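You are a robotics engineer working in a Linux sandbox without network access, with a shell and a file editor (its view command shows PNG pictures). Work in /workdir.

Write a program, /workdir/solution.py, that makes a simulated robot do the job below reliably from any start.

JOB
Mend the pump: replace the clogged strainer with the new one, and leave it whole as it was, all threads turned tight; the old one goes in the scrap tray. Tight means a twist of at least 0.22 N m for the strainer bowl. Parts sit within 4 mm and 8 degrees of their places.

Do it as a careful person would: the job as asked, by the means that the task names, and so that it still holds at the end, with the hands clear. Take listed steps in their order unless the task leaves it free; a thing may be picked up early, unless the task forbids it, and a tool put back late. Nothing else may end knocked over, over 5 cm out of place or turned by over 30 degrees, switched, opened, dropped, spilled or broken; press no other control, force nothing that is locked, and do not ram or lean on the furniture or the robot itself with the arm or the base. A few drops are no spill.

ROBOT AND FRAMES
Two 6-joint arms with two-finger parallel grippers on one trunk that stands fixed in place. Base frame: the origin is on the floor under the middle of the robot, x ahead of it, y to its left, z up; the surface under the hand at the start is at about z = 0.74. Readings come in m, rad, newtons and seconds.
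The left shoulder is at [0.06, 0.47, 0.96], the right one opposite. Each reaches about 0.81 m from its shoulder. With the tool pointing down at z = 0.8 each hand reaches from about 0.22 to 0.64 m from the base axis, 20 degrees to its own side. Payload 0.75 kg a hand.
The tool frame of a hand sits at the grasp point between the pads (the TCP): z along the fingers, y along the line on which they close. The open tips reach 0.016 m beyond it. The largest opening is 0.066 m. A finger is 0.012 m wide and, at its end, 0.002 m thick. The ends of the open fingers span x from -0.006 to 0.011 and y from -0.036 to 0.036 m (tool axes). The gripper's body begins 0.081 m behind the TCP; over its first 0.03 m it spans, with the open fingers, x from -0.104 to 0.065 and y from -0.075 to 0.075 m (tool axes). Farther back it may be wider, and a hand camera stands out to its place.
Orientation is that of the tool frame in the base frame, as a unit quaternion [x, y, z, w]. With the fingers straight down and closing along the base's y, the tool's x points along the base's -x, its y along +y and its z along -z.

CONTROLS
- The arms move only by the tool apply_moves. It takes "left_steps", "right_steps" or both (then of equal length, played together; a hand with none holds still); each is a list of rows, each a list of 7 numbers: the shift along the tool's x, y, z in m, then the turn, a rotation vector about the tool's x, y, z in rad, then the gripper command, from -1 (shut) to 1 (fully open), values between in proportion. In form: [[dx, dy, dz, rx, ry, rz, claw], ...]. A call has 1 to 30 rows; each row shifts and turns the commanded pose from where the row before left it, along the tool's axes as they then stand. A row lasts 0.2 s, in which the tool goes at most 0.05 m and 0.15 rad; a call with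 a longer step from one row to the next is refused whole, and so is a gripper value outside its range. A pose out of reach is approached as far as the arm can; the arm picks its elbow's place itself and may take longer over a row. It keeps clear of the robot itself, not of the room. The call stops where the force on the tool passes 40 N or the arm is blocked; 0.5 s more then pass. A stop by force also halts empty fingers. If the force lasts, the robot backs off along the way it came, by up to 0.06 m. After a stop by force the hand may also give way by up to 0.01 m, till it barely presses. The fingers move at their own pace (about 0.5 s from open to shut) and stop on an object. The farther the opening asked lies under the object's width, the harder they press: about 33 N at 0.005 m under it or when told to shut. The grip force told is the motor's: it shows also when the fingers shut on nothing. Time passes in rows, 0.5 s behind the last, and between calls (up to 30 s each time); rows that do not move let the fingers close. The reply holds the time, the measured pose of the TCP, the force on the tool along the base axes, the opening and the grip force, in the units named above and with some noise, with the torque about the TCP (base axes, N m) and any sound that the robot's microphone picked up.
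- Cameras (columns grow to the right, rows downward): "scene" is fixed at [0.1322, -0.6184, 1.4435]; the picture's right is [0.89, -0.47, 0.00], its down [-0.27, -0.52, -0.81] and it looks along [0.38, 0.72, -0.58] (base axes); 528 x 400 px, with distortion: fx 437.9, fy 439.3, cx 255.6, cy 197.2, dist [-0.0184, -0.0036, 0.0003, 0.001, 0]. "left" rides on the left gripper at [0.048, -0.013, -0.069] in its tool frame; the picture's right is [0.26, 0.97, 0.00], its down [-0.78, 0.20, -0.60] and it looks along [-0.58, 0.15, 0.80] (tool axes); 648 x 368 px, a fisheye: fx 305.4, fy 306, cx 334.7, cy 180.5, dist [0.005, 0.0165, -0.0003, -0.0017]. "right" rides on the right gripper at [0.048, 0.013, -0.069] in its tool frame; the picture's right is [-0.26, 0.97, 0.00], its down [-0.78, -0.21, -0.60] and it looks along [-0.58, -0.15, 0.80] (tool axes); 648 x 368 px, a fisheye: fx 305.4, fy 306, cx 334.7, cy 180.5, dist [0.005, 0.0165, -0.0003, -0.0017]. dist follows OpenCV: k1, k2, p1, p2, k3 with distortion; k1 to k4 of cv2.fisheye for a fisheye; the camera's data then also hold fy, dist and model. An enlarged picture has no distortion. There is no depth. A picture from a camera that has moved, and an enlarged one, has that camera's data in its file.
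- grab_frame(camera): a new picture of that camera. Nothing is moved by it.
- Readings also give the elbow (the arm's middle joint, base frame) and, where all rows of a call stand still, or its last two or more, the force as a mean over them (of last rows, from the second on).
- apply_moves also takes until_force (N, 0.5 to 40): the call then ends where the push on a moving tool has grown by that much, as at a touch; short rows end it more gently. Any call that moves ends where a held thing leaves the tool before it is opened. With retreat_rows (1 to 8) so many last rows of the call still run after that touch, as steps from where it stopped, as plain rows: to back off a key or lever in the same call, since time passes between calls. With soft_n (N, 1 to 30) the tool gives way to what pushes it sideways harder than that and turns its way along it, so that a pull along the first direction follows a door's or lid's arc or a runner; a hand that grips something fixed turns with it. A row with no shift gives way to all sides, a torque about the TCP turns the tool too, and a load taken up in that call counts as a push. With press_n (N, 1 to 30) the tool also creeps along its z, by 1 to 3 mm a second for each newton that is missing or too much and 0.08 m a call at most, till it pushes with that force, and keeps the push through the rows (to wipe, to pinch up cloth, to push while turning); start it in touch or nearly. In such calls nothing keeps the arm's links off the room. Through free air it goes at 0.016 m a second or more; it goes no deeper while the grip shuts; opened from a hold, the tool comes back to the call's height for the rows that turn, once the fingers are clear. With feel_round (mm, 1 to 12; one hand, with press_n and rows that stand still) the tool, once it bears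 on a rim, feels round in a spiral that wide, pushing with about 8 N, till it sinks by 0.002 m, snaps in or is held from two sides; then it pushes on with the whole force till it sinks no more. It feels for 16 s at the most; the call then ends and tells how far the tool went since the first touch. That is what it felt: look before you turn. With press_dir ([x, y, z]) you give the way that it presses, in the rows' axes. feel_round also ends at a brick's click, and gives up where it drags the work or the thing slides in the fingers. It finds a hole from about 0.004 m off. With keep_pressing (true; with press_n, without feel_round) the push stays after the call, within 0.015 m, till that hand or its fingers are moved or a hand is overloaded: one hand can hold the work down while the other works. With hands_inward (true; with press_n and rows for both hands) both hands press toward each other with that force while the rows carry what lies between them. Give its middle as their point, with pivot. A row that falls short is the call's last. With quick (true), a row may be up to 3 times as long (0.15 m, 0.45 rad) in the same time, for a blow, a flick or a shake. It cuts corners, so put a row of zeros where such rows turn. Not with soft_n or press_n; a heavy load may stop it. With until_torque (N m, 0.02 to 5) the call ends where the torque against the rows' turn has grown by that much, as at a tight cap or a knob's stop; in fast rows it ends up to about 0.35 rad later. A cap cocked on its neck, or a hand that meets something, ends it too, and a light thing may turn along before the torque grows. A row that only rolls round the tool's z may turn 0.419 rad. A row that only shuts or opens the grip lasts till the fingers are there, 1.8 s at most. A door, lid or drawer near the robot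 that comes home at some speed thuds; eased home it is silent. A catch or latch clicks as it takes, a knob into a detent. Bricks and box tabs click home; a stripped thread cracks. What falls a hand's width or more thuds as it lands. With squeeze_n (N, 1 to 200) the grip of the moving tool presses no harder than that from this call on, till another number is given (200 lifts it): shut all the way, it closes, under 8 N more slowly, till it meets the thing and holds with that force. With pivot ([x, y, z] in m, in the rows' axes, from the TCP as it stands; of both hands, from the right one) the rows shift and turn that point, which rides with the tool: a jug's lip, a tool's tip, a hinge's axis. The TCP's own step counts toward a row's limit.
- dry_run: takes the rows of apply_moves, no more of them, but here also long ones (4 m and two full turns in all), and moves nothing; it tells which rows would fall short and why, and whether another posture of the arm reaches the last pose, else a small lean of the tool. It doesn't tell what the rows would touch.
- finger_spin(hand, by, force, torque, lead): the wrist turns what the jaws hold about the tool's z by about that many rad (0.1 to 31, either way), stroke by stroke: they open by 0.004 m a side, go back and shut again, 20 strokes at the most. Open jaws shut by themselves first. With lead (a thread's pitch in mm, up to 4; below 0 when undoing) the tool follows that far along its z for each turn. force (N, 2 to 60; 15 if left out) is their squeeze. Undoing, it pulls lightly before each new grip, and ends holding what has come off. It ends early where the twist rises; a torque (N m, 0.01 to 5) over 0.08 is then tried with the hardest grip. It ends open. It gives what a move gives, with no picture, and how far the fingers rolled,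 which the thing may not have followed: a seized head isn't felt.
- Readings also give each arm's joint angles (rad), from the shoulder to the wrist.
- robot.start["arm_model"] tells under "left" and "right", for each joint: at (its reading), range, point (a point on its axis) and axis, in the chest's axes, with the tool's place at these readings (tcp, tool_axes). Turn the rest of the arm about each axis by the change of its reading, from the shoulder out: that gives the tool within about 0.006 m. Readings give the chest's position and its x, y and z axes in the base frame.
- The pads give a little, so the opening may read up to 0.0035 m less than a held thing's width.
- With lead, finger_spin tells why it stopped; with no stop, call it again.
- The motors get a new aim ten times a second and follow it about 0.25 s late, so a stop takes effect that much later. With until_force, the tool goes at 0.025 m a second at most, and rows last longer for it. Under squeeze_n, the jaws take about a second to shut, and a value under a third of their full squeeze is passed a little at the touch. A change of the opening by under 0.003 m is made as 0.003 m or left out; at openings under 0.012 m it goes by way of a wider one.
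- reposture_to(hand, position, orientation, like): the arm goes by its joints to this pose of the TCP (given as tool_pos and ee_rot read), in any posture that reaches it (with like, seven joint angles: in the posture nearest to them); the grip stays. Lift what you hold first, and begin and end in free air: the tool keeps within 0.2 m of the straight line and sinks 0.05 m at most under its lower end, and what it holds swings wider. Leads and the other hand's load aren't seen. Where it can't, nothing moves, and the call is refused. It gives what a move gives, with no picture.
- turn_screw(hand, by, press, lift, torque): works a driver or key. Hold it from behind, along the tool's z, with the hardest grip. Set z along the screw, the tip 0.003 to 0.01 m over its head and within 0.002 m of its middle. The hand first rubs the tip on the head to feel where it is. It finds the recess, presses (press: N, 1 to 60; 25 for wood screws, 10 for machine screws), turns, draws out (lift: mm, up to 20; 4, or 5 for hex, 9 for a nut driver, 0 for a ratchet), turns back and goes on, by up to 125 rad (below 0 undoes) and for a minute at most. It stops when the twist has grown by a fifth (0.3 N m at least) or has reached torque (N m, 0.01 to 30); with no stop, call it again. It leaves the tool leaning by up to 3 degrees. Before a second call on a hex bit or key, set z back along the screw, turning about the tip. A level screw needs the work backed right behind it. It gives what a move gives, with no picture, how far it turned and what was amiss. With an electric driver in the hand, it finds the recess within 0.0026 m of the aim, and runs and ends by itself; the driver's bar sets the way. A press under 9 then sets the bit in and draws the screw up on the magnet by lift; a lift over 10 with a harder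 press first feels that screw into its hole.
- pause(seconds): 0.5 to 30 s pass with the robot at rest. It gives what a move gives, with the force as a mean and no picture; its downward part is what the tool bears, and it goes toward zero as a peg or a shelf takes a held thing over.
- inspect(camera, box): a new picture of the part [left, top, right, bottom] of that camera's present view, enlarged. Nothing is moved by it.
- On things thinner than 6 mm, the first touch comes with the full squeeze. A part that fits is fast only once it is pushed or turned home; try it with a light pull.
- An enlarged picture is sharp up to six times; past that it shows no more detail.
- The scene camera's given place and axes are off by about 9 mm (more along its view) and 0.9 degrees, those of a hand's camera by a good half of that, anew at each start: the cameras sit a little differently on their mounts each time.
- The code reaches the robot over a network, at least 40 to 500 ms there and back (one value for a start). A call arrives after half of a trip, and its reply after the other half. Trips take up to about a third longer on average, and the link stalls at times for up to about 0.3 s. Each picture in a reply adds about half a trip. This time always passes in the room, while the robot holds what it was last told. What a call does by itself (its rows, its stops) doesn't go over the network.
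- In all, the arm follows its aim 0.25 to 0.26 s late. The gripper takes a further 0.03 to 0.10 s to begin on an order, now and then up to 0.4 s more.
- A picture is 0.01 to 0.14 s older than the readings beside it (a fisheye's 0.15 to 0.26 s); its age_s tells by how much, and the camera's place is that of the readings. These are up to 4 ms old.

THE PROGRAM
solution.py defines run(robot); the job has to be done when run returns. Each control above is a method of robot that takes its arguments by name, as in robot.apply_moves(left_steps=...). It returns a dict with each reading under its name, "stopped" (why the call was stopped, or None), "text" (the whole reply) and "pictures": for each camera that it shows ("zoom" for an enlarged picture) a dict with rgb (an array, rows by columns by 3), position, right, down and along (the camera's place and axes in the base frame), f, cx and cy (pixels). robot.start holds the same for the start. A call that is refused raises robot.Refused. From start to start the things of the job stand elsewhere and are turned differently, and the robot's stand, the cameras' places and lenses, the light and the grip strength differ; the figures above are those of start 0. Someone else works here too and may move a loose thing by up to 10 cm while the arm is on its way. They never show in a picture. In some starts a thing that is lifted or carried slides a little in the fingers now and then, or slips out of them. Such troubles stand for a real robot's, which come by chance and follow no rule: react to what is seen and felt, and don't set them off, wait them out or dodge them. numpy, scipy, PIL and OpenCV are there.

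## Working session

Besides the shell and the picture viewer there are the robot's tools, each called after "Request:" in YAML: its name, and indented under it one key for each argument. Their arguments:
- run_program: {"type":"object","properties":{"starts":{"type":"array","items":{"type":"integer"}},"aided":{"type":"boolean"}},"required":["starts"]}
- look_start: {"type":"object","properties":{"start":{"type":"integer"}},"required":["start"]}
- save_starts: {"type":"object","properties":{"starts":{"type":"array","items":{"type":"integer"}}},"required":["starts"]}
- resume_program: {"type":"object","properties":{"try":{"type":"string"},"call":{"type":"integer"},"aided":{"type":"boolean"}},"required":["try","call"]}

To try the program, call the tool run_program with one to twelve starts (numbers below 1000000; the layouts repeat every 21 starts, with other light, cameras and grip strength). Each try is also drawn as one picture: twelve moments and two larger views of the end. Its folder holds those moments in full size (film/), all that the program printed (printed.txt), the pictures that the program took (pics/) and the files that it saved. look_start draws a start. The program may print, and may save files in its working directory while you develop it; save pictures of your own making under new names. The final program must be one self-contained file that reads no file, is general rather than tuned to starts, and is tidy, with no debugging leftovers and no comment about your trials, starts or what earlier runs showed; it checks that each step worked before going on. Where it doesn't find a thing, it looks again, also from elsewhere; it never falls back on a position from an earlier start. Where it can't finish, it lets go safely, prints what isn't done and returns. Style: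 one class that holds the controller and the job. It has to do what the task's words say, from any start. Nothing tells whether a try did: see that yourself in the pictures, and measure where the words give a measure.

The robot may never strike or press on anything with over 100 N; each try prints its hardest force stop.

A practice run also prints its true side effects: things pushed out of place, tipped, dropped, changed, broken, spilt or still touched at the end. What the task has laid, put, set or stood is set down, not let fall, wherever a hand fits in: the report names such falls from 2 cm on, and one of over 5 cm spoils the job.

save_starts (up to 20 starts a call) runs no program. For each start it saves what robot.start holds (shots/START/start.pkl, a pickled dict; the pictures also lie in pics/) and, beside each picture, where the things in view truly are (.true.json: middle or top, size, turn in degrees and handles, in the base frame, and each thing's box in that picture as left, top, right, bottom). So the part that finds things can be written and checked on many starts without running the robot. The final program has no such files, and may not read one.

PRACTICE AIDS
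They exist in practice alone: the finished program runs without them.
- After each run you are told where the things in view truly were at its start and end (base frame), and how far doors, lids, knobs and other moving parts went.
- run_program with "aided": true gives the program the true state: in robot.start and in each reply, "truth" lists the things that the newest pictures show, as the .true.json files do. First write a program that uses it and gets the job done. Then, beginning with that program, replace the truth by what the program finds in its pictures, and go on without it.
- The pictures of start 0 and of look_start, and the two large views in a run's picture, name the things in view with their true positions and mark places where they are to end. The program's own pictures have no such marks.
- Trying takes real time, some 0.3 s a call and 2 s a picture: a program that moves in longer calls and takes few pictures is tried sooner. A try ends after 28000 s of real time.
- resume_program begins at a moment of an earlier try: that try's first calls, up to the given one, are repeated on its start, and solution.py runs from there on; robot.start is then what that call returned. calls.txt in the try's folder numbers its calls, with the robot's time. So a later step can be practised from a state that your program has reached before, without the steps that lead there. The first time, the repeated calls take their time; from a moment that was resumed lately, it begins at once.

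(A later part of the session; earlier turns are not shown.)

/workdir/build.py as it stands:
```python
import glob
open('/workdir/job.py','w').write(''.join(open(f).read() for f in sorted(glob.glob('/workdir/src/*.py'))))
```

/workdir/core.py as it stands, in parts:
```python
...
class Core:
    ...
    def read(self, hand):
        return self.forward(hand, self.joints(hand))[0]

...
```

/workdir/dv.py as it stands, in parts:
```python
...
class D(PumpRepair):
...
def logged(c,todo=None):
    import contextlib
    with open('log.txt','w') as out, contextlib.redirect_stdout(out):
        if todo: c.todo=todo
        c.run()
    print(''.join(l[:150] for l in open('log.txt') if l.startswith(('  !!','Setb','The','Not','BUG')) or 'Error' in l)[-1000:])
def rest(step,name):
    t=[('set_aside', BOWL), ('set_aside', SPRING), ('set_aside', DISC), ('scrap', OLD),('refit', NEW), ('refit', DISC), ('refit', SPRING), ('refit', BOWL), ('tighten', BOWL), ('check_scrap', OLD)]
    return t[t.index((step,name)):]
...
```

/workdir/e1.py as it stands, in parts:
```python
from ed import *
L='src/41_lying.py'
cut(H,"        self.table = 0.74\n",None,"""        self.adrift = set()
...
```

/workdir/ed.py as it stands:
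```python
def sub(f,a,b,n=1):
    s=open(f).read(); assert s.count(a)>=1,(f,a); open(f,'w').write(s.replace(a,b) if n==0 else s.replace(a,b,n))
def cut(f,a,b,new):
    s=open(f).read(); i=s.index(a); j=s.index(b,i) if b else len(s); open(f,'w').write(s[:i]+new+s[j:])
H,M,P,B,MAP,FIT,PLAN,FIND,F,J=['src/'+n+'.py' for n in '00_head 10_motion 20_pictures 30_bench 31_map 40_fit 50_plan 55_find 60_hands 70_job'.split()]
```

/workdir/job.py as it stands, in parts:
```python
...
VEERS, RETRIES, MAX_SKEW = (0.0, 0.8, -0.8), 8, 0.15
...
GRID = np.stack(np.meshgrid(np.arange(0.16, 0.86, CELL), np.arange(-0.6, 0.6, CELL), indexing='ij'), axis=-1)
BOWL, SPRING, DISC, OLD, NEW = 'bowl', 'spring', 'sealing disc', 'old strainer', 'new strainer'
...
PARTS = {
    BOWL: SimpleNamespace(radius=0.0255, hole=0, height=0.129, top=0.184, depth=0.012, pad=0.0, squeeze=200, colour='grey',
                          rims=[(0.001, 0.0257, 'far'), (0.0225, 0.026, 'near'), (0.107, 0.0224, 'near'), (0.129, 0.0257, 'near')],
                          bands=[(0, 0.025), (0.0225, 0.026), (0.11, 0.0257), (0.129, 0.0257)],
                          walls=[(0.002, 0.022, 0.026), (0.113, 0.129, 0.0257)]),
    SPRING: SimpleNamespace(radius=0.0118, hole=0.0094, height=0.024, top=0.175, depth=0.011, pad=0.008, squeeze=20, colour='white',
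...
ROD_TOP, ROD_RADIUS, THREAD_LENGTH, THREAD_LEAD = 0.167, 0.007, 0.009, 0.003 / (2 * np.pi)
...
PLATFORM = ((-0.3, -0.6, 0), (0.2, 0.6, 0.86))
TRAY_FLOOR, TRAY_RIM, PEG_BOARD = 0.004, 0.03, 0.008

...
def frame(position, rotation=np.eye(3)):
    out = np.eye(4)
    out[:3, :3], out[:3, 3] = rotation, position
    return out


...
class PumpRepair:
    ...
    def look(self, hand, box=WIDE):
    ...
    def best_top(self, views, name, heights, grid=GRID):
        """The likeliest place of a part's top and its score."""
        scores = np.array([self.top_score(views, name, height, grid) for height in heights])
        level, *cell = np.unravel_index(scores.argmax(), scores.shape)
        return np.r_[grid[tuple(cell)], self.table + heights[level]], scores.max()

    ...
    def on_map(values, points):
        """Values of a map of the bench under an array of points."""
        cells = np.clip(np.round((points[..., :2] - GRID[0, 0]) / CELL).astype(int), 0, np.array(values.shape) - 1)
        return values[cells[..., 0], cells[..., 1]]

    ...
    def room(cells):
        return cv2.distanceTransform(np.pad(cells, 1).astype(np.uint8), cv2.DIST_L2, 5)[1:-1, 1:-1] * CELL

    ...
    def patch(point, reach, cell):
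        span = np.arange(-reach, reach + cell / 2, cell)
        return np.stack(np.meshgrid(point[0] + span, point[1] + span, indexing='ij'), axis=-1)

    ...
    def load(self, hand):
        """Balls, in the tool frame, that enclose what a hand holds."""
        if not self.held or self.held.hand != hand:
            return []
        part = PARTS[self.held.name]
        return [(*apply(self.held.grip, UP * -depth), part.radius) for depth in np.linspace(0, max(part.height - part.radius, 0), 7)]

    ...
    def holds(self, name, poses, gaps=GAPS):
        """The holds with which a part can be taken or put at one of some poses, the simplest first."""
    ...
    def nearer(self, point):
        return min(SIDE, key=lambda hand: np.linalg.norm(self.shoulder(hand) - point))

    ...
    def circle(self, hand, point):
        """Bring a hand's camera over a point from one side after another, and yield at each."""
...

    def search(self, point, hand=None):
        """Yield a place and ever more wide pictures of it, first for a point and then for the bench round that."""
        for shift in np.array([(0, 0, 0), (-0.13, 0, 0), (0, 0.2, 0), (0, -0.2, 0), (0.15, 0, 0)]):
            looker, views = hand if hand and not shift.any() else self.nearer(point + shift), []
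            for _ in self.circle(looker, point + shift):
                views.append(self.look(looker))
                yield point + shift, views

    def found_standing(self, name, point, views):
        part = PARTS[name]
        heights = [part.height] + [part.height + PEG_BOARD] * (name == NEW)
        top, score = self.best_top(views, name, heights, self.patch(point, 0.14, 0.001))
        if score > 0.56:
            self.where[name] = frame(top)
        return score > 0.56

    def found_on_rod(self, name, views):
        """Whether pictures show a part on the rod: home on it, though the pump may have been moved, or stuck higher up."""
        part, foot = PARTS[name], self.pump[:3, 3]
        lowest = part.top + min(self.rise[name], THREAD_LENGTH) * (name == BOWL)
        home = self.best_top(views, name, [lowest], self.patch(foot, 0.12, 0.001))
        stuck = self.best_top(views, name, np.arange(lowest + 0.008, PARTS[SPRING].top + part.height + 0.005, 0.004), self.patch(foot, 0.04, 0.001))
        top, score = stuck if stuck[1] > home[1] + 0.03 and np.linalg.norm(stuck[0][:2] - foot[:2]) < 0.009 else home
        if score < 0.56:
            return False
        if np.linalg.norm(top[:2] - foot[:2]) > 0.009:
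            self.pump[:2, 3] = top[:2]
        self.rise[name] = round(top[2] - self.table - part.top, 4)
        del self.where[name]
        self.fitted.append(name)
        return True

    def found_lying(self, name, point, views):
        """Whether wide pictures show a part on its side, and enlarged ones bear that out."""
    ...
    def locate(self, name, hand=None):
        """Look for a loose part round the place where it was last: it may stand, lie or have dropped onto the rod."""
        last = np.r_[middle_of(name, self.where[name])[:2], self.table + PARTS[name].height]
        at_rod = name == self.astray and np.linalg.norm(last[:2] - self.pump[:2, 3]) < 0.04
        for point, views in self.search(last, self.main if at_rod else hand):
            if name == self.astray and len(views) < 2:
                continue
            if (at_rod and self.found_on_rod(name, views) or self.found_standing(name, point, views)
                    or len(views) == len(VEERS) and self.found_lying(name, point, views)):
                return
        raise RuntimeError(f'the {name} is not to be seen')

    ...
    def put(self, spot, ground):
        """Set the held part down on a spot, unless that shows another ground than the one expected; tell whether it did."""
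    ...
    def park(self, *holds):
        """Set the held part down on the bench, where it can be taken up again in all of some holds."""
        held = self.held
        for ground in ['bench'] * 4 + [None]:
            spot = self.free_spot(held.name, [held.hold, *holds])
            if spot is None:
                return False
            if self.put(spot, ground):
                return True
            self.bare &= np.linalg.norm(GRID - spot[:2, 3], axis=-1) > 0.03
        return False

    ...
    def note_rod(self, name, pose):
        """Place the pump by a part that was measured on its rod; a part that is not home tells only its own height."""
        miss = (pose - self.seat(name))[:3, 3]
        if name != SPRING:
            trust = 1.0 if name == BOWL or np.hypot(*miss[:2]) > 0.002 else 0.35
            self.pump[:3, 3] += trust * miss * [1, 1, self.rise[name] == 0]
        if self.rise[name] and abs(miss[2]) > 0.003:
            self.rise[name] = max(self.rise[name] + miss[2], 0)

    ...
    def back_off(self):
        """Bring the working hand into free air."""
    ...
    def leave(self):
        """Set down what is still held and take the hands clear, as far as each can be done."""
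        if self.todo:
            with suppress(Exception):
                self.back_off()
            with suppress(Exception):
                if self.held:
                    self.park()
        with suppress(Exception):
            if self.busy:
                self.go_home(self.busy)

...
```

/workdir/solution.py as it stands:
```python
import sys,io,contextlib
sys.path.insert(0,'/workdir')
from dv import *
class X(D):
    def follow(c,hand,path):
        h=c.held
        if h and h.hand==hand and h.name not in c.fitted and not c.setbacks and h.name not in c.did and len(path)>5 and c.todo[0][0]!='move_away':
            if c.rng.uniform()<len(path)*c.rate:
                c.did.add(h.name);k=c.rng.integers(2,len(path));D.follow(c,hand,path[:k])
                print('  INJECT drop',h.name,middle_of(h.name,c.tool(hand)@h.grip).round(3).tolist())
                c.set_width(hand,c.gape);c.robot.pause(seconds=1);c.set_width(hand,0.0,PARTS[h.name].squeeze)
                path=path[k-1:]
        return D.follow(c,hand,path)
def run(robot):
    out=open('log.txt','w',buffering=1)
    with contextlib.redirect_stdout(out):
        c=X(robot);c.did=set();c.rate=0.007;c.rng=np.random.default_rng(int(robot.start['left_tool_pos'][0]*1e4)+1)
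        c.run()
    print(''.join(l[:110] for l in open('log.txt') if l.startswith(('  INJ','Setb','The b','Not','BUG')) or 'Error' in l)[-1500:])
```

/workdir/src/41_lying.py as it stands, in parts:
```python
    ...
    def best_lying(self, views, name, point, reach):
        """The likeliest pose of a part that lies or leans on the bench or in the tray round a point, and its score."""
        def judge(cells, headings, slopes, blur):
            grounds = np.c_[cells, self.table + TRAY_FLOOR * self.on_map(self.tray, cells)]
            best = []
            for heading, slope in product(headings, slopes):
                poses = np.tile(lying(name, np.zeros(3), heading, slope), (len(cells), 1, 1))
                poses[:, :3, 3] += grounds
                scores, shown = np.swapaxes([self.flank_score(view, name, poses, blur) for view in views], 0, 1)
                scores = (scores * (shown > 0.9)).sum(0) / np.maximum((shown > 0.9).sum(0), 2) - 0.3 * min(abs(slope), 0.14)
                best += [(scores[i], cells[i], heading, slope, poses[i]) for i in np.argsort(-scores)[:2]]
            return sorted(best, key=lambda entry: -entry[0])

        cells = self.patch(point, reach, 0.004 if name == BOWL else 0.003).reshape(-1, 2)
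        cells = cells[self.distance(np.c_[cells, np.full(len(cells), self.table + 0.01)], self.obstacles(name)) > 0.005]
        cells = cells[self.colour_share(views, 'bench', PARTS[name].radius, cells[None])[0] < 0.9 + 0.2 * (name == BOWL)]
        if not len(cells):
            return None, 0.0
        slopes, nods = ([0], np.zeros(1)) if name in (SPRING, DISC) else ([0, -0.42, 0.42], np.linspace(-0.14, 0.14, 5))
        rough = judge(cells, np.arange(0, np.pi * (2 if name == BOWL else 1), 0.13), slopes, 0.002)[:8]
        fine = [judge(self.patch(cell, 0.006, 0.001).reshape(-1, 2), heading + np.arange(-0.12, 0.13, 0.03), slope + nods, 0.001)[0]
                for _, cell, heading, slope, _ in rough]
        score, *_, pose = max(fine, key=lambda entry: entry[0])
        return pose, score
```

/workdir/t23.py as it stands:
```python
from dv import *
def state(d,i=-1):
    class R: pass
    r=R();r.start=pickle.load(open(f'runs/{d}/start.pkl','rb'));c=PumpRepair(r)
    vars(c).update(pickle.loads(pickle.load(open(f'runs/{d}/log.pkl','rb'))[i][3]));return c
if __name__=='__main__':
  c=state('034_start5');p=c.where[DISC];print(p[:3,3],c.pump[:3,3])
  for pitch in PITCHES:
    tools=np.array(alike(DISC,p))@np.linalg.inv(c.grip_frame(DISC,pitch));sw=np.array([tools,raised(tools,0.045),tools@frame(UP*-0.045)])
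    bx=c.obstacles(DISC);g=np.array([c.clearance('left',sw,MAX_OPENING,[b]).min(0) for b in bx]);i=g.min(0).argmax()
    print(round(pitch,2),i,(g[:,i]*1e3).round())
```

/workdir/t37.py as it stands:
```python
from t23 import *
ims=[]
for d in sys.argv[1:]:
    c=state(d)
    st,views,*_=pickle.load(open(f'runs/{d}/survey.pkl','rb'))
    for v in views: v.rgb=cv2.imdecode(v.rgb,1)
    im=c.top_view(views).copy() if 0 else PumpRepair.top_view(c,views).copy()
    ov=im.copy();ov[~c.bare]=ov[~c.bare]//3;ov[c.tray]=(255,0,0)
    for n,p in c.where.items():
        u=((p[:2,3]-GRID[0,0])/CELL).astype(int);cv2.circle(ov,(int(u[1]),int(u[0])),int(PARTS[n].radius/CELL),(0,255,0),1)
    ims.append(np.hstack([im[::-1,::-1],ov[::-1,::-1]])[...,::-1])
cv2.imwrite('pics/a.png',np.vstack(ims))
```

Request:
run_program:
  starts: [60,61,63,64,65,66,67,91]
  aided: true

```text
start 60: the program ran to its end; ended at 1070 s after 454 calls; force stops 10, the hardest at 40 N; side effects: fp seal is still touched; picture: runs/058_start60/film.png
truly, at the start (base frame, m): new strainer middle [0.495, 0.013, 0.775], turned 131.0 degrees; sealing disc middle [0.47, 0.15, 0.885], turned -90.0 degrees; strainer bowl middle [0.47, 0.15, 0.86], turned -90.0 degrees; clogged strainer middle [0.47, 0.15, 0.844], turned -90.0 degrees; scrap top [0.522, -0.173, 0.744], turned -85.0 degrees; scrap tray middle [0.522, -0.173, 0.755], turned -85.0 degrees; paint feed pump middle [0.547, 0.265, 0.835], turned -90.0 degrees
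truly, at the end (base frame, m): new strainer middle [0.439, 0.176, 0.83], turned 122.0 degrees; sealing disc middle [0.267, 0.469, 1.082], turned -58.0 degrees; strainer bowl middle [0.441, 0.279, 0.804], turned -55.0 degrees; clogged strainer middle [0.517, -0.159, 0.779], turned -138.0 degrees; scrap top [0.522, -0.173, 0.744], turned -85.0 degrees
  INJECT drop new strainer [0.431, 0.175, 0.97]
Setback: the new strainer slipped out of the fingers.
Setback: the new strainer is not where it should be.
Setback: the left hand was stopped: stopped in row 7 (left hand): the force on the tool passed its limit at 40Setback: the left hand was stopped: stopped in row 7 (left hand): the force on the tool passed its limit at 40Setback: the left hand was stopped: stopped in row 7 (left hand): the force on the tool passed its limit at 40Setback: the left hand was stopped: stopped in row 7 (left hand): the force on the tool passed its limit at 40Setback: the left hand was stopped: stopped in row 8 (left hand): the force on the tool passed its limit at 40Setback: the left hand was stopped: stopped in row 7 (left hand): the force on the tool passed its limit at 40Setback: the left hand was stopped: stopped in row 6 (left hand): the force on the tool passed its limit at 40Setback: the left hand was stopped: stopped in row 7 (left hand): the force on the tool passed its limit at 40Setback: the left hand was stopped: stopped in row 8 (left hand): the force on the tool passed its limit at 40Not done: refit (sealing disc), refit (spring), refit (bowl), tighten (bowl), check scrap (old strainer).

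start 61: the program ran to its end; ended at 1499 s after 612 calls; force stops 0; side effects: none; picture: runs/058_start61/film.png
truly, at the start (base frame, m): new strainer middle [0.332, 0.069, 0.775], turned 169.0 degrees; sealing disc middle [0.42, 0.1, 0.885], turned -90.0 degrees; strainer bowl middle [0.42, 0.1, 0.86], turned -90.0 degrees; clogged strainer middle [0.42, 0.1, 0.844], turned -90.0 degrees; scrap top [0.498, -0.266, 0.744], turned -87.0 degrees; paint feed pump middle [0.497, 0.215, 0.835], turned -90.0 degrees; scrap tray middle [0.498, -0.266, 0.755], turned -87.0 degrees
truly, at the end (base frame, m): new strainer middle [0.42, 0.101, 0.844], turned 139.0 degrees; sealing disc middle [0.421, 0.1, 0.885], turned 121.0 degrees; strainer bowl middle [0.42, 0.1, 0.86], turned -30.0 degrees; clogged strainer middle [0.498, -0.263, 0.779], turned -144.0 degrees; scrap top [0.498, -0.266, 0.744], turned -87.0 degrees
  INJECT drop spring [0.441, 0.185, 0.933]
Setback: the spring slipped out of the fingers.
  INJECT drop sealing disc [0.44, 0.166, 0.928]
Setback: the sealing disc slipped out of the fingers.
  INJECT drop new strainer [0.35, 0.076, 0.869]
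Setback: the new strainer slipped out of the fingers.
Setback: the bowl is too near the spring.
The bowl is tight with 0.43 N m and stands 0.6 mm over its seat.

start 63: the program ran to its end; ended at 3004 s after 694 calls; force stops 0; side effects: fp bowl on the floor; picture: runs/058_start63/film.png
truly, at the start (base frame, m): new strainer middle [0.527, -0.08, 0.783], turned -52.0 degrees; sealing disc middle [0.47, 0.15, 0.885], turned -90.0 degrees; strainer bowl middle [0.47, 0.15, 0.86], turned -90.0 degrees; clogged strainer middle [0.47, 0.15, 0.844], turned -90.0 degrees; scrap top [0.48, -0.222, 0.744], turned -99.0 degrees; scrap tray middle [0.48, -0.222, 0.755], turned -99.0 degrees; paint feed pump middle [0.547, 0.265, 0.835], turned -90.0 degrees
truly, at the end (base frame, m): new strainer middle [0.527, -0.08, 0.783], turned -52.0 degrees; sealing disc middle [0.47, 0.15, 0.885], turned -90.0 degrees; spring middle [0.47, 0.15, 0.903], turned -90.0 degrees; strainer bowl middle [0.335, 0.38, 0.026], turned 125.0 degrees; clogged strainer middle [0.47, 0.15, 0.844], turned -90.0 degrees; scrap top [0.48, -0.222, 0.744], turned -99.0 degrees
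  INJECT drop bowl [0.444, 0.172, 0.995]
Setback: the bowl slipped out of the fingers.
Setback: the bowl is not to be seen.
Setback: the bowl is not to be seen.
Setback: the bowl is not to be seen.
Setback: the bowl is not to be seen.
Setback: the bowl is not to be seen.
Setback: the bowl is not to be seen.
Setback: the bowl is not to be seen.
Setback: the bowl is not to be seen.
Not done: set aside (bowl), set aside (spring), set aside (sealing disc), scrap (old strainer), refit (new str

start 64: the program ran to its end; ended at 1598 s after 550 calls; force stops 0; side effects: none; picture: runs/058_start64/film.png
truly, at the start (base frame, m): new strainer middle [0.355, -0.013, 0.775], turned -108.0 degrees; sealing disc middle [0.42, 0.2, 0.885], turned -90.0 degrees; strainer bowl middle [0.42, 0.2, 0.86], turned -90.0 degrees; clogged strainer middle [0.42, 0.2, 0.844], turned -90.0 degrees; scrap top [0.369, -0.157, 0.744], turned -69.0 degrees; scrap tray middle [0.369, -0.157, 0.755], turned -69.0 degrees; paint feed pump middle [0.497, 0.315, 0.835], turned -90.0 degrees
truly, at the end (base frame, m): new strainer middle [0.421, 0.2, 0.844], turned -77.0 degrees; strainer bowl middle [0.42, 0.2, 0.86], turned 127.0 degrees; clogged strainer middle [0.373, -0.169, 0.779], turned -129.0 degrees; scrap top [0.369, -0.157, 0.744], turned -69.0 degrees; paint feed pump middle [0.497, 0.315, 0.835], turned -90.0 degrees
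  INJECT drop bowl [0.354, 0.267, 0.958]
Setback: the bowl slipped out of the fingers.
The bowl is tight with 0.45 N m and stands 0.8 mm over its seat.

start 65: the program ran to its end; ended at 2606 s after 932 calls; force stops 0; side effects: none; picture: runs/058_start65/film.png
truly, at the start (base frame, m): new strainer middle [0.315, 0.12, 0.775], turned -172.0 degrees; sealing disc middle [0.47, 0.15, 0.885], turned -90.0 degrees; strainer bowl middle [0.47, 0.15, 0.86], turned -90.0 degrees; clogged strainer middle [0.47, 0.15, 0.844], turned -90.0 degrees; scrap top [0.411, -0.146, 0.744], turned -57.0 degrees; paint feed pump middle [0.547, 0.265, 0.835], turned -90.0 degrees; scrap tray middle [0.411, -0.146, 0.755], turned -57.0 degrees
truly, at the end (base frame, m): new strainer middle [0.47, 0.15, 0.844], turned 98.0 degrees; sealing disc middle [0.253, 0.507, 0.746], turned 105.0 degrees; spring middle [0.368, 0.177, 0.752], turned -104.0 degrees; strainer bowl middle [0.359, 0.099, 0.766], turned -131.0 degrees; clogged strainer middle [0.407, -0.144, 0.779], turned -65.0 degrees; scrap top [0.411, -0.146, 0.744], turned -57.0 degrees
  INJECT drop bowl [0.455, 0.16, 0.99]
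Setback: the bowl slipped out of the fingers.
Setback: the spring is not where it should be.
  INJECT drop old strainer [0.469, 0.15, 0.932]
Setback: the old strainer slipped out of the fingers.
  INJECT drop sealing disc [0.467, 0.153, 0.936]
Setback: the sealing disc slipped out of the fingers.
Setback: the sealing disc is not to be seen.
Setback: the sealing disc is not to be seen.
Setback: the sealing disc is not to be seen.
Setback: the sealing disc is not where it should be.
Setback: the sealing disc is not to be seen.
Setback: the sealing disc is not to be seen.
Setback: the sealing disc is not where it should be.
Setback: the sealing disc is not to be seen.
Not done: refit (sealing disc), refit (spring), refit (bowl), tighten (bowl), check scrap (old strainer).

start 66: the program ran to its end; ended at 1620 s after 642 calls; force stops 0; side effects: none; picture: runs/058_start66/film.png
truly, at the start (base frame, m): new strainer middle [0.422, -0.003, 0.775], turned 84.0 degrees; sealing disc middle [0.42, 0.1, 0.885], turned -90.0 degrees; strainer bowl middle [0.42, 0.1, 0.86], turned -90.0 degrees; clogged strainer middle [0.42, 0.1, 0.844], turned -90.0 degrees; scrap top [0.463, -0.26, 0.744], turned -114.0 degrees; paint feed pump middle [0.497, 0.215, 0.835], turned -90.0 degrees; scrap tray middle [0.463, -0.26, 0.755], turned -114.0 degrees
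truly, at the end (base frame, m): new strainer middle [0.421, 0.099, 0.844], turned 66.0 degrees; sealing disc middle [0.421, 0.1, 0.885], turned -87.0 degrees; strainer bowl middle [0.42, 0.1, 0.86], turned -63.0 degrees; clogged strainer middle [0.458, -0.264, 0.779], turned -134.0 degrees; scrap top [0.463, -0.26, 0.744], turned -114.0 degrees
  INJECT drop bowl [0.419, 0.1, 0.956]
Setback: the bowl slipped out of the fingers.
  INJECT drop old strainer [0.34, 0.065, 0.868]
Setback: the old strainer slipped out of the fingers.
  INJECT drop spring [0.384, 0.302, 0.92]
Setback: the spring slipped out of the fingers.
The bowl is tight with 0.42 N m and stands -0.2 mm over its seat.

start 67: the program ran to its end; ended at 1203 s after 509 calls; force stops 0; side effects: none; picture: runs/058_start67/film.png
truly, at the start (base frame, m): new strainer middle [0.289, -0.045, 0.775], turned 31.0 degrees; sealing disc middle [0.42, 0.1, 0.885], turned -90.0 degrees; spring middle [0.42, 0.1, 0.903], turned -90.0 degrees; strainer bowl middle [0.42, 0.1, 0.86], turned -90.0 degrees; clogged strainer middle [0.42, 0.1, 0.844], turned -90.0 degrees; scrap top [0.5, -0.256, 0.744], turned -89.0 degrees; paint feed pump middle [0.497, 0.215, 0.835], turned -90.0 degrees; scrap tray middle [0.5, -0.256, 0.755], turned -89.0 degrees
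truly, at the end (base frame, m): new strainer middle [0.42, 0.101, 0.844], turned 57.0 degrees; sealing disc middle [0.42, 0.1, 0.885], turned -63.0 degrees; spring middle [0.42, 0.099, 0.903], turned -6.0 degrees; strainer bowl middle [0.42, 0.1, 0.86], turned -39.0 degrees; clogged strainer middle [0.501, -0.263, 0.779], turned -134.0 degrees; scrap top [0.5, -0.256, 0.744], turned -89.0 degrees
  INJECT drop sealing disc [0.343, 0.165, 0.898]
Setback: the sealing disc slipped out of the fingers.
  INJECT drop bowl [0.382, 0.233, 0.839]
Setback: the bowl slipped out of the fingers.
The bowl is tight with 0.51 N m and stands -0.2 mm over its seat.

start 91: the program ran to its end; ended at 1180 s after 467 calls; force stops 0; side effects: none; picture: runs/058_start91/film.png
truly, at the start (base frame, m): new strainer middle [0.286, 0.097, 0.775], turned 47.0 degrees; sealing disc middle [0.368, 0.156, 0.885], turned -45.0 degrees; strainer bowl middle [0.368, 0.156, 0.86], turned -45.0 degrees; clogged strainer middle [0.368, 0.156, 0.844], turned -45.0 degrees; scrap top [0.61, -0.087, 0.744], turned -71.0 degrees; paint feed pump middle [0.341, 0.291, 0.835], turned -45.0 degrees
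truly, at the end (base frame, m): new strainer middle [0.367, 0.156, 0.844], turned 92.0 degrees; sealing disc middle [0.368, 0.156, 0.885], turned -29.0 degrees; strainer bowl middle [0.368, 0.156, 0.86], turned 26.0 degrees; clogged strainer middle [0.603, -0.122, 0.779], turned 139.0 degrees; scrap top [0.61, -0.087, 0.744], turned -71.0 degrees; paint feed pump middle [0.341, 0.291, 0.835], turned -45.0 degrees
  INJECT drop old strainer [0.374, 0.156, 0.945]
Setback: the old strainer slipped out of the fingers.
The bowl is tight with 0.47 N m and stands 0.4 mm over its seat.
```

```bash
cd /workdir && grep -n -A48 INJECT runs/058_start60/log.txt | cut -c1-175
```

```text
59:  INJECT drop new strainer [0.431, 0.175, 0.97]
60-  !! call 295 t=778.2 apply_moves heard: thud
61-Setback: the new strainer slipped out of the fingers.
62-[297] t=782 recover 
63-[298] t=784 locate new strainer
64-    top new strainer [425.34 174.88 879.  ] 0.72 n=2
65-    top new strainer [421.34 172.88 887.  ] 0.43 n=2
66-[304] t=794 refit new strainer
67-    fit#23 new strainer q=0.37 c=0.80 d=[ 3.2  1.1 -1.6] [-0.  0.] true[-10.3   0.   11.2] tilt 0
68-Setback: the new strainer is not where it should be.
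69-[307] t=801 recover 
70-[309] t=805 locate new strainer
71-    top new strainer [425.34 178.88 879.  ] 0.73 n=2
72-    top new strainer [422.34 179.88 887.  ] 0.62 n=2
73-[315] t=816 refit new strainer
74-    fit#24 new strainer q=0.70 c=0.96 d=[  1.5   4.2 -10.6] [-0. -0.] true[-9.2  0.6  2.2] tilt 0
75-[323] t=837 slide_on new strainer
76-    fit#25 new strainer q=0.87 c=0.96 d=[ 0.5 -0.1 -2.7] [-1.  -0.1] true[-8.9  0.7 -1.1] tilt 1
77-    feet -0.2,0.7 1.2,-0.4 0.5,-1.2 -0.0,-1.3 -0.3,0.2 -0.7,0.5 0.3,-0.3 -0.1,-1.1 -0.4,1.0 -1.0,-0.4 1.0,-0.7 1.0,-1.2
78-    fit#26 new strainer q=0.99 c=0.93 d=[ 0.3  0.  -0.3] [ 0.2 -0.4] true[-8.6  0.3 -2.3] tilt 0
79-    fit#27 new strainer q=0.93 c=0.96 d=[ 0.4  1.3 -3.3] [0. 0.] true[-8.1  0.3 -1.1] tilt 0
80-[344] t=872 refit sealing disc
81-[344] t=872 locate sealing disc left
82-    top sealing disc [351.98 197.89 752.  ] 0.81 n=1
83-[347] t=880 pick sealing disc Hold(hand='left', pitch=0.6, at_foot=False)
84-    fit#28 sealing disc q=1.00 c=0.97 d=[ 0.9  0.4 -1.1] [ 0. -0.] true[-8.6  1.8 -1.1] tilt 0
85-      move err [-0.54 -4.03  2.01] F=[-4.1, -1.7, 5.1]
86-      move err [-1.07 -5.25  2.41] F=[-3.6, -3.8, 7.2]
87-      move err [-1.31 -5.88  2.68] F=[-2.8, -5.8, 8.3]
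88-      move err [-1.38 -7.08  3.31] F=[-4.7, -0.7, 8.8]
89-      move err [-1.64 -8.01  4.19] F=[-2.1, -9.9, 10.1]
90-[358] t=906 put [0.32, 0.264, 0.752] bench
91-    fit#29 sealing disc q=1.00 c=0.96 d=[ 0.9  0.2 -0.6] [0.2 0. ] true[-9.3  1.2 -0.7] tilt 0
92-      move err [ 0.5  -3.05 -0.44] F=[-1.5, -0.5, 0.1]
93-  !! call 368 t=939.0 apply_moves stopped in row 7 (left hand): the force on the tool passed its limit at 40 N (the readings are from after the stop); the commanded pose is
94-Setback: the left hand was stopped: stopped in row 7 (left hand): the force on the tool passed its limit at 40 N (the readings are from after the stop); the commanded pose 
95-[369] t=940 recover 
96-[370] t=942 refit sealing disc
97-[370] t=942 put [0.32, 0.264, 0.752] bench
98-    fit#30 sealing disc q=1.00 c=0.97 d=[0.2 0.2 0.1] [1.6 0.2] true[-9.3  0.3 -1.4] tilt 2
99-  !! call 377 t=951.2 apply_moves stopped in row 7 (left hand): the force on the tool passed its limit at 40 N (the readings are from after the stop); the commanded pose is
100-Setback: the left hand was stopped: stopped in row 7 (left hand): the force on the tool passed its limit at 40 N (the readings are from after the stop); the commanded pose
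101-[378] t=952 recover 
102-[379] t=954 refit sealing disc
103-[379] t=954 put [0.32, 0.264, 0.752] bench
104-    fit#31 sealing disc q=1.00 c=0.97 d=[-0.1  0.2  0.1] [0.3 0.1] true[-9.   1.2 -1.5] tilt 1
105-  !! call 386 t=963.3 apply_moves stopped in row 7 (left hand): the force on the tool passed its limit at 40 N (the readings are from after the stop); the commanded pose i
106-Setback: the left hand was stopped: stopped in row 7 (left hand): the force on the tool passed its limit at 40 N (the readings are from after the stop); the commanded pose
107-[387] t=964 recover 
```

View /workdir/runs/058_start60/film.png

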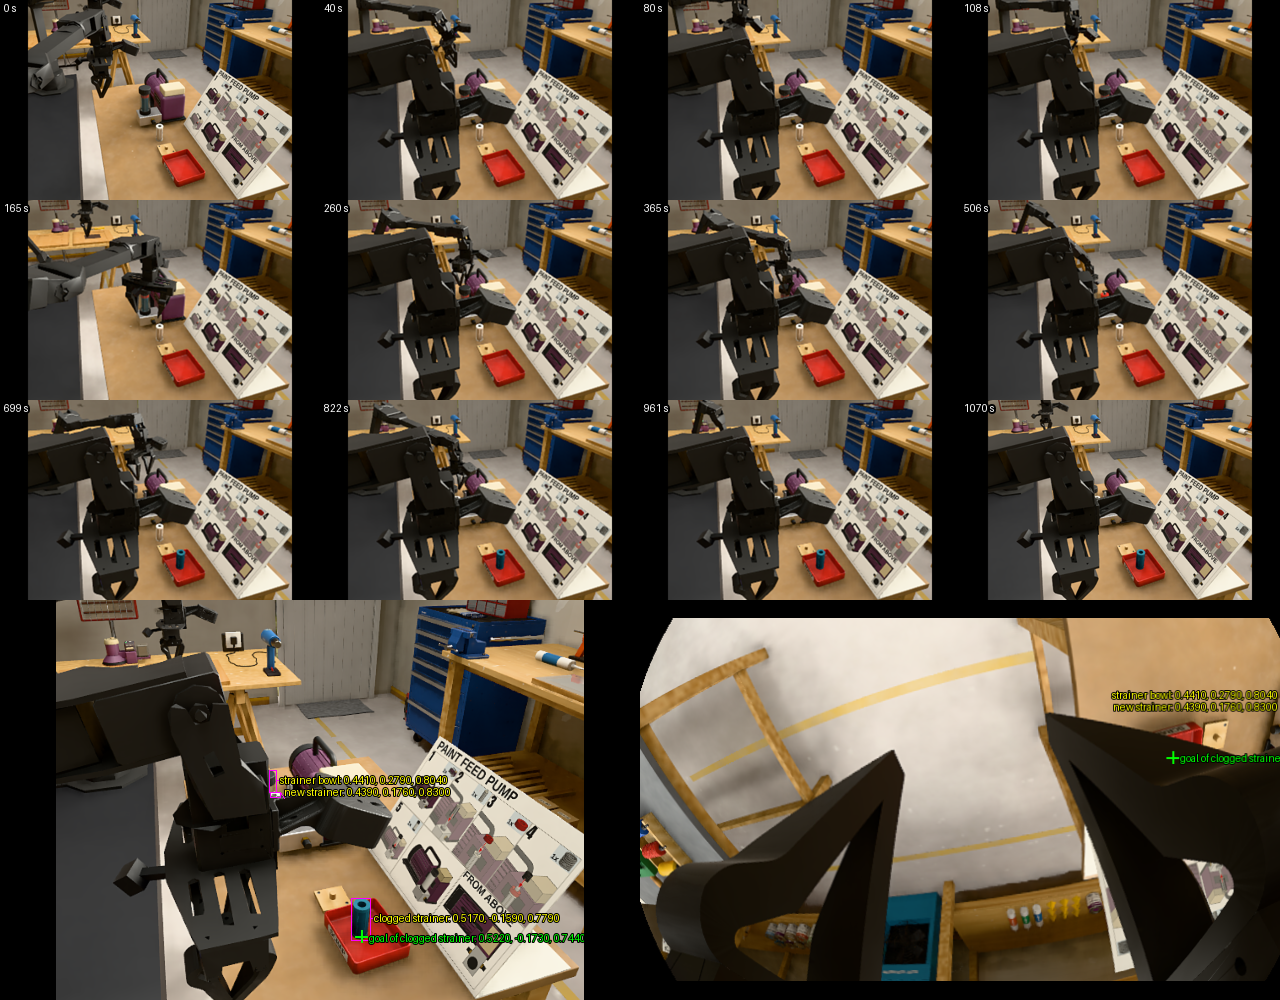

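```bash
cd /workdir && grep -n -A75 "INJECT drop seal" runs/058_start65/log.txt | cut -c1-150; grep -c . runs/058_start65/printed.txt; python3 t37.py 058_start65
```

```text
87:  INJECT drop sealing disc [0.467, 0.153, 0.936]
88-  !! call 337 t=905.0 apply_moves heard: thud
89-Setback: the sealing disc slipped out of the fingers.
90-[339] t=909 recover 
91-[341] t=912 locate sealing disc
92-    top sealing disc [586.29 209.49 891.  ] 0.08 n=2
93-    top sealing disc [475.29 155.49 911.  ] 0.05 n=2
94-    top sealing disc [574.42 122.47 752.  ] 0.07 n=2
95-    top sealing disc [586.29 209.49 891.  ] 0.08 n=3
96-    top sealing disc [475.29 154.49 911.  ] 0.04 n=3
97-    top sealing disc [592.42 108.47 752.  ] 0.06 n=3
98-    lying sealing disc 0.13 [582.42  94.47 757.5 ] head 76 ([0.253, 0.507, 0.746], 105.0, 180)
99-    top sealing disc [580.29 210.49 891.  ] 0.05 n=2
100-    top sealing disc [430.29 177.49 915.  ] 0.06 n=2
101-    top sealing disc [443.42 159.47 752.  ] 0.00 n=2
102-    top sealing disc [357.29  62.49 891.  ] 0.31 n=3
103-    top sealing disc [430.29 177.49 915.  ] 0.06 n=3
104-    top sealing disc [201.42 195.47 752.  ] 0.00 n=3
105-    lying sealing disc 0.17 [411.42  51.47 757.5 ] head 142 ([0.253, 0.507, 0.746], 105.0, 180)
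106-    top sealing disc [486.29 239.49 891.  ] 0.05 n=2
107-    top sealing disc [428.29 110.49 899.  ] 0.00 n=2
108-    top sealing disc [546.42 222.47 752.  ] 0.07 n=2
109-    top sealing disc [576.29 226.49 891.  ] 0.10 n=3
110-    top sealing disc [428.29 110.49 899.  ] 0.00 n=3
111-    top sealing disc [547.42 223.47 752.  ] 0.06 n=3
112-    lying sealing disc 0.18 [525.42 209.47 757.5 ] head -5 ([0.253, 0.507, 0.746], 105.0, 180)
113-    top sealing disc [496.29 124.49 891.  ] 0.06 n=2
114-    top sealing disc [494.29 115.49 899.  ] 0.07 n=2
115-    top sealing disc [414.42 -80.53 752.  ] 0.44 n=2
116-    top sealing disc [496.29 124.49 891.  ] 0.06 n=3
117-    top sealing disc [494.29 115.49 899.  ] 0.06 n=3
118-    top sealing disc [414.42 -80.53 752.  ] 0.43 n=3
119-    lying sealing disc 0.48 [ 469.42 -172.53  761.5 ] head 128 ([0.253, 0.507, 0.746], 105.0, 180)
120-    lying sealing disc 0.46 [ 470.42 -158.53  761.5 ] head 29 ([0.253, 0.507, 0.746], 105.0, 180)
121-    top sealing disc [583.29 208.49 891.  ] 0.10 n=2
122-    top sealing disc [508.29 190.49 931.  ] 0.07 n=2
123-    top sealing disc [546.42 207.47 752.  ] 0.10 n=2
124-    top sealing disc [580.29 206.49 891.  ] 0.08 n=3
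125-    top sealing disc [508.29 180.49 927.  ] 0.05 n=3
126-    top sealing disc [545.42 202.47 752.  ] 0.09 n=3
127-    lying sealing disc 0.15 [529.42 205.47 757.5 ] head 171 ([0.253, 0.507, 0.746], 105.0, 180)
128-Setback: the sealing disc is not to be seen.
129-[405] t=1102 recover 
130-[406] t=1108 locate sealing disc
131-    top sealing disc [586.29 211.49 891.  ] 0.12 n=2
132-    top sealing disc [505.29 173.49 899.  ] 0.04 n=2
133-    top sealing disc [591.42 221.47 752.  ] 0.07 n=2
134-    top sealing disc [413.29  51.49 891.  ] 0.39 n=3
135-    top sealing disc [444.29 113.49 931.  ] 0.37 n=3
136-    top sealing disc [546.42 201.47 752.  ] 0.06 n=3
137-    lying sealing disc 0.18 [525.42 205.47 757.5 ] head 175 ([0.253, 0.507, 0.746], 105.0, 180)
138-    top sealing disc [357.29  62.49 891.  ] 0.32 n=2
139-    top sealing disc [430.29 180.49 915.  ] 0.05 n=2
140-    top sealing disc [196.42  76.47 752.  ] 0.00 n=2
141-    top sealing disc [366.29  39.49 891.  ] 0.31 n=3
142-    top sealing disc [430.29 180.49 915.  ] 0.05 n=3
143-    top sealing disc [230.42 229.47 752.  ] 0.04 n=3
144-    lying sealing disc 0.16 [402.42  47.47 757.5 ] head 139 ([0.253, 0.507, 0.746], 105.0, 180)
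145-    top sealing disc [576.29 226.49 891.  ] 0.11 n=2
146-    top sealing disc [428.29 110.49 899.  ] 0.00 n=2
147-    top sealing disc [549.42 225.47 752.  ] 0.05 n=2
148-    top sealing disc [445.29 121.49 891.  ] 0.48 n=3
149-    top sealing disc [444.29 138.49 899.  ] 0.45 n=3
150-    top sealing disc [547.42 223.47 752.  ] 0.05 n=3
151-    lying sealing disc 0.15 [525.42 213.47 757.5 ] head 169 ([0.253, 0.507, 0.746], 105.0, 180)
152-    top sealing disc [483.29 163.49 891.  ] 0.08 n=2
153-    top sealing disc [474.29 115.49 907.  ] 0.09 n=2
154-    top sealing disc [414.42 -80.53 752.  ] 0.43 n=2
155-    top sealing disc [483.29 163.49 891.  ] 0.08 n=3
156-    top sealing disc [474.29 115.49 907.  ] 0.09 n=3
157-    top sealing disc [415.42 -81.53 752.  ] 0.42 n=3
158-    lying sealing disc 0.47 [ 469.42 -172.53  761.5 ] head 126 ([0.253, 0.507, 0.746], 105.0, 180)
159-    lying sealing disc 0.49 [ 473.42 -162.53  761.5 ] head 26 ([0.253, 0.507, 0.746], 105.0, 180)
160-[457] t=1259 refit sealing disc
161-[457] t=1259 locate sealing disc right
162-    top sealing disc [ 471.42 -167.53  752.  ] 0.42 n=1
16
```

View /workdir/pics/a.png

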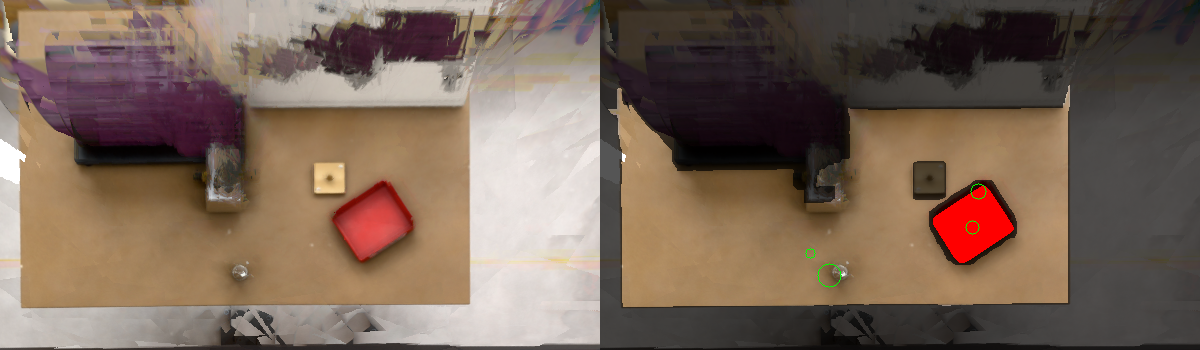

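```bash
cd /workdir && cat > e3.py <<'E'
from ed import *
sub(H,"TRAY_FLOOR, TRAY_RIM, PEG_BOARD = 0.004, 0.03, 0.008","TRAY_FLOOR, TRAY_RIM, PEG_BOARD, PUMP_HEAD = 0.004, 0.03, 0.008, 0.055")
cut(FIND,"    def search(self","    def found_standing",'''    def search(self, point, hand=None):
        """Yield a place and ever more wide pictures of it, first for a point and then for the whole bench, from near to far."""
        places = [np.array([x, y, point[2]]) for x, y in product((0.33, 0.57), np.arange(-2, 3) * 0.24)]
        places = [place for place in places if self.on_map(self.bare, self.patch(place, 0.12, 0.01)).mean() > 0.1]
        for place in [point, *sorted(places, key=lambda place: np.linalg.norm(place - point))]:
            looker, views = hand if hand and place is point else self.nearer(place), []
            for _ in self.circle(looker, place):
                views.append(self.look(looker))
                yield place, views

''')
cut(FIND,"    def found_on_rod(self","        if score < 0.56:",'''    def found_on_pump(self, name, views):
        """Whether pictures show a part beside the rod or on it: home, though the pump may have been moved, or stuck higher up."""
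        part, foot = PARTS[name], self.pump[:3, 3]
        lowest = part.top + min(self.rise[name], THREAD_LENGTH) * (name == BOWL)
        home = self.best_top(views, name, [lowest], self.patch(foot, 0.12, 0.001))
        stuck = self.best_top(views, name, np.arange(lowest + 0.008, PARTS[SPRING].top + part.height + 0.005, 0.004), self.patch(foot, 0.04, 0.001))
        top, score = stuck if stuck[1] > home[1] + 0.03 and np.linalg.norm(stuck[0][:2] - foot[:2]) < 0.009 else home
        beside = self.best_top(views, name, [PUMP_HEAD + part.height], self.patch(foot, 0.06, 0.001))
        if name != BOWL and beside[1] > max(score, 0.56) and np.linalg.norm(beside[0][:2] - foot[:2]) > 0.02:
            self.where[name] = frame(beside[0])
            return True
''')
cut(FIND,"        at_rod = name == self.astray","        raise RuntimeError(f'the {name} is not to be seen')",'''        at_pump = name == self.astray and np.linalg.norm(last[:2] - self.pump[:2, 3]) < 0.06
        for place, views in self.search(last, self.main if at_pump else hand):
            if name == self.astray and len(views) < 2:
                continue
            if (at_pump and place is last and self.found_on_pump(name, views) or self.found_standing(name, place, views)
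                    or len(views) == len(VEERS) and self.found_lying(name, place, views)):
                return
''')
sub('src/41_lying.py',"        if not len(cells):","""        if name == DISC:
            cells = cells[self.on_map(self.room(~self.tray), cells) > 0.02]
        if not len(cells):""")
sub(F,"""            self.pump[:3, 3] += trust * miss * [1, 1, self.rise[name] == 0]
""","""            self.pump[:3, 3] += trust * miss * [1, 1, self.rise[name] == 0]
            self.pump[2, 3] = np.clip(self.pump[2, 3], self.table - 0.005, self.table + 0.005)
""")
sub(F,"""            if self.put(spot, ground):
                return True
            self.bare &= np.linalg.norm(GRID - spot[:2, 3], axis=-1) > 0.03
""","""            # The spot stays struck off unless the part comes to stand there.
            bare, self.bare = self.bare, self.bare & (np.linalg.norm(GRID - spot[:2, 3], axis=-1) > 0.03)
            if self.put(spot, ground):
                self.bare = bare
                return True
""")
cut(J,"        if self.todo:\n            with suppress","        with suppress(Exception):\n            if self.busy","""        for _ in range(3 if self.todo else 0):
            with suppress(Exception):
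                self.back_off()
            with suppress(Exception):
                if not self.held or self.park():
                    break
""")
E
python3 e3.py && python3 build.py && cat > t45.py <<'E'
from t23 import *
c=state('058_start60',[i for i,e in enumerate(pickle.load(open('runs/058_start60/log.pkl','rb'))) if e[1]==298][0])
vs,name,*_=pickle.load(open('runs/058_start60/top304.pkl','rb'))
for v in vs: v.rgb=cv2.imdecode(v.rgb,1)
for h in (0.117,0.121,0.125,0.129,0.139): print(h,c.best_top(vs,name,[h],c.patch(c.pump[:3,3],0.06,0.001)))
print(c.found_on_pump(name,vs),c.where[name][:3,3]*1e3,c.pump[:3,3]*1e3,list(c.holds(name,[c.where[name]])))
E
python3 t45.py; grep -n "^\[29[0-9]\]" runs/058_start60/log.txt
```

```text
0.117 (array([0.43, 0.18, 0.86]), np.float64(0.8448424416943404))
0.121 (array([0.43, 0.18, 0.86]), np.float64(0.846552973102734))
0.125 (array([0.43, 0.18, 0.86]), np.float64(0.8515664226814285))
0.129 (array([0.43, 0.17, 0.87]), np.float64(0.8315305504534639))
0.139 (array([0.43, 0.17, 0.88]), np.float64(0.7172162121255866))
True [430.34 175.88 865.  ] [461.34 150.88 738.78] [Hold(hand='left', pitch=0.0, at_foot=False), Hold(hand='left', pitch=0.15, at_foot=False), Hold(hand='left', pitch=0.3, at_foot=False), Hold(hand='left', pitch=0.45, at_foot=False), Hold(hand='left', pitch=0.6, at_foot=False), Hold(hand='left', pitch=0.75, at_foot=False), Hold(hand='left', pitch=0.9, at_foot=False), Hold(hand='left', pitch=-0.3, at_foot=False), Hold(hand='left', pitch=-0.6, at_foot=False), Hold(hand='left', pitch=0.0, at_foot=False), Hold(hand='left', pitch=0.15, at_foot=False), Hold(hand='left', pitch=0.3, at_foot=False), Hold(hand='left', pitch=0.45, at_foot=False), Hold(hand='left', pitch=0.6, at_foot=False), Hold(hand='left', pitch=0.75, at_foot=False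), Hold(hand='left', pitch=0.9, at_foot=False), Hold(hand='left', pitch=-0.3, at_foot=False), Hold(hand='left', pitch=-0.6, at_foot=False), Hold(hand='left', pitch=0.0, at_foot=False), Hold(hand='left', pitch=0.15, at_foot=False), Hold(hand='left', pitch=0.3, at_foot=False), Hold(hand='left', pitch=0.45, at_foot=False), Hold(hand='left', pitch=0.6, at_foot=False), Hold(hand='left', pitch=0.75, at_foot=False), Hold(hand='left', pitch=0.9, at_foot=False), Hold(hand='left', pitch=-0.3, at_foot=False), Hold(hand='left', pitch=-0.6, at_foot=False)]
58:[292] t=767 slide_on new strainer
62:[297] t=782 recover 
63:[298] t=784 locate new strainer
```

```bash
cd /workdir && cat > e3.py <<'E'
from ed import *
sub(FIND,"at_pump = name == self.astray and np.linalg.norm","at_pump = np.linalg.norm")
sub(FIND,"            if name == self.astray and len(views) < 2:","            if (at_pump or name == self.astray) and len(views) < 2:")
sub(FIND,"it may stand, lie or have dropped onto the rod.","it may stand, lie or have dropped onto the pump.")
E
python3 e3.py && python3 build.py && echo "058_start60,refit,new strainer,10" > which && cat > dev_r2.py <<'E'
import sys
sys.path.insert(0,'/workdir')
from dv import *
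def run(robot):
    d,step,name,n=open('/workdir/which').read().strip().split(',')
    c=D(robot,d);c.setbacks=max(c.setbacks,1)
    logged(c,rest(step,name)[:int(n)])
E
cp dev_r2.py solution.py
```

```text
(no output)
```

Request:
resume_program:
  try: "058_start60"
  call: 297
  aided: true

```text
start 60: the program ran to its end; ended at 1291 s after 221 calls; force stops 0; side effects: none; picture: runs/059_start60/film.png
truly, at the start (base frame, m): new strainer middle [0.495, 0.013, 0.775], turned 131.0 degrees; sealing disc middle [0.47, 0.15, 0.885], turned -90.0 degrees; strainer bowl middle [0.47, 0.15, 0.86], turned -90.0 degrees; clogged strainer middle [0.47, 0.15, 0.844], turned -90.0 degrees; scrap top [0.522, -0.173, 0.744], turned -85.0 degrees; scrap tray middle [0.522, -0.173, 0.755], turned -85.0 degrees; paint feed pump middle [0.547, 0.265, 0.835], turned -90.0 degrees
truly, at the end (base frame, m): new strainer middle [0.47, 0.151, 0.844], turned 98.0 degrees; sealing disc middle [0.469, 0.15, 0.885], turned 24.0 degrees; strainer bowl middle [0.47, 0.15, 0.86], turned -70.0 degrees; clogged strainer middle [0.517, -0.159, 0.779], turned -138.0 degrees; scrap top [0.522, -0.173, 0.744], turned -85.0 degrees
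resume 782.4 782.4 recover 
The bowl is tight with 0.49 N m and stands -0.3 mm over its seat.
The pump is mended and the old strainer is in the scrap tray.
```

```bash
cd /workdir && echo "058_start65,refit,sealing disc,10" > which
```

```text
(no output)
```

Request:
resume_program:
  try: "058_start65"
  call: 339
  aided: true

```text
start 65: the program ran to its end; ended at 2416 s after 592 calls; force stops 0; side effects: none; picture: runs/060_start65/film.png
truly, at the start (base frame, m): new strainer middle [0.315, 0.12, 0.775], turned -172.0 degrees; sealing disc middle [0.47, 0.15, 0.885], turned -90.0 degrees; strainer bowl middle [0.47, 0.15, 0.86], turned -90.0 degrees; clogged strainer middle [0.47, 0.15, 0.844], turned -90.0 degrees; scrap top [0.411, -0.146, 0.744], turned -57.0 degrees; paint feed pump middle [0.547, 0.265, 0.835], turned -90.0 degrees; scrap tray middle [0.411, -0.146, 0.755], turned -57.0 degrees
truly, at the end (base frame, m): new strainer middle [0.47, 0.15, 0.844], turned 98.0 degrees; sealing disc middle [0.47, 0.15, 0.885], turned -83.0 degrees; strainer bowl middle [0.47, 0.15, 0.86], turned -170.0 degrees; clogged strainer middle [0.407, -0.144, 0.779], turned -65.0 degrees; scrap top [0.411, -0.146, 0.744], turned -57.0 degrees
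resume 909.1 909.1 recover 
Setback: the bowl is too near the spring.
Setback: the bowl is not where it should be.
Setback: the spring is not where it should be.
Setback: the bowl did not go home on the rod.
The bowl is tight with 0.42 N m and stands -0.5 mm over its seat.
The pump is mended and the old strainer is in the scrap tray.
```

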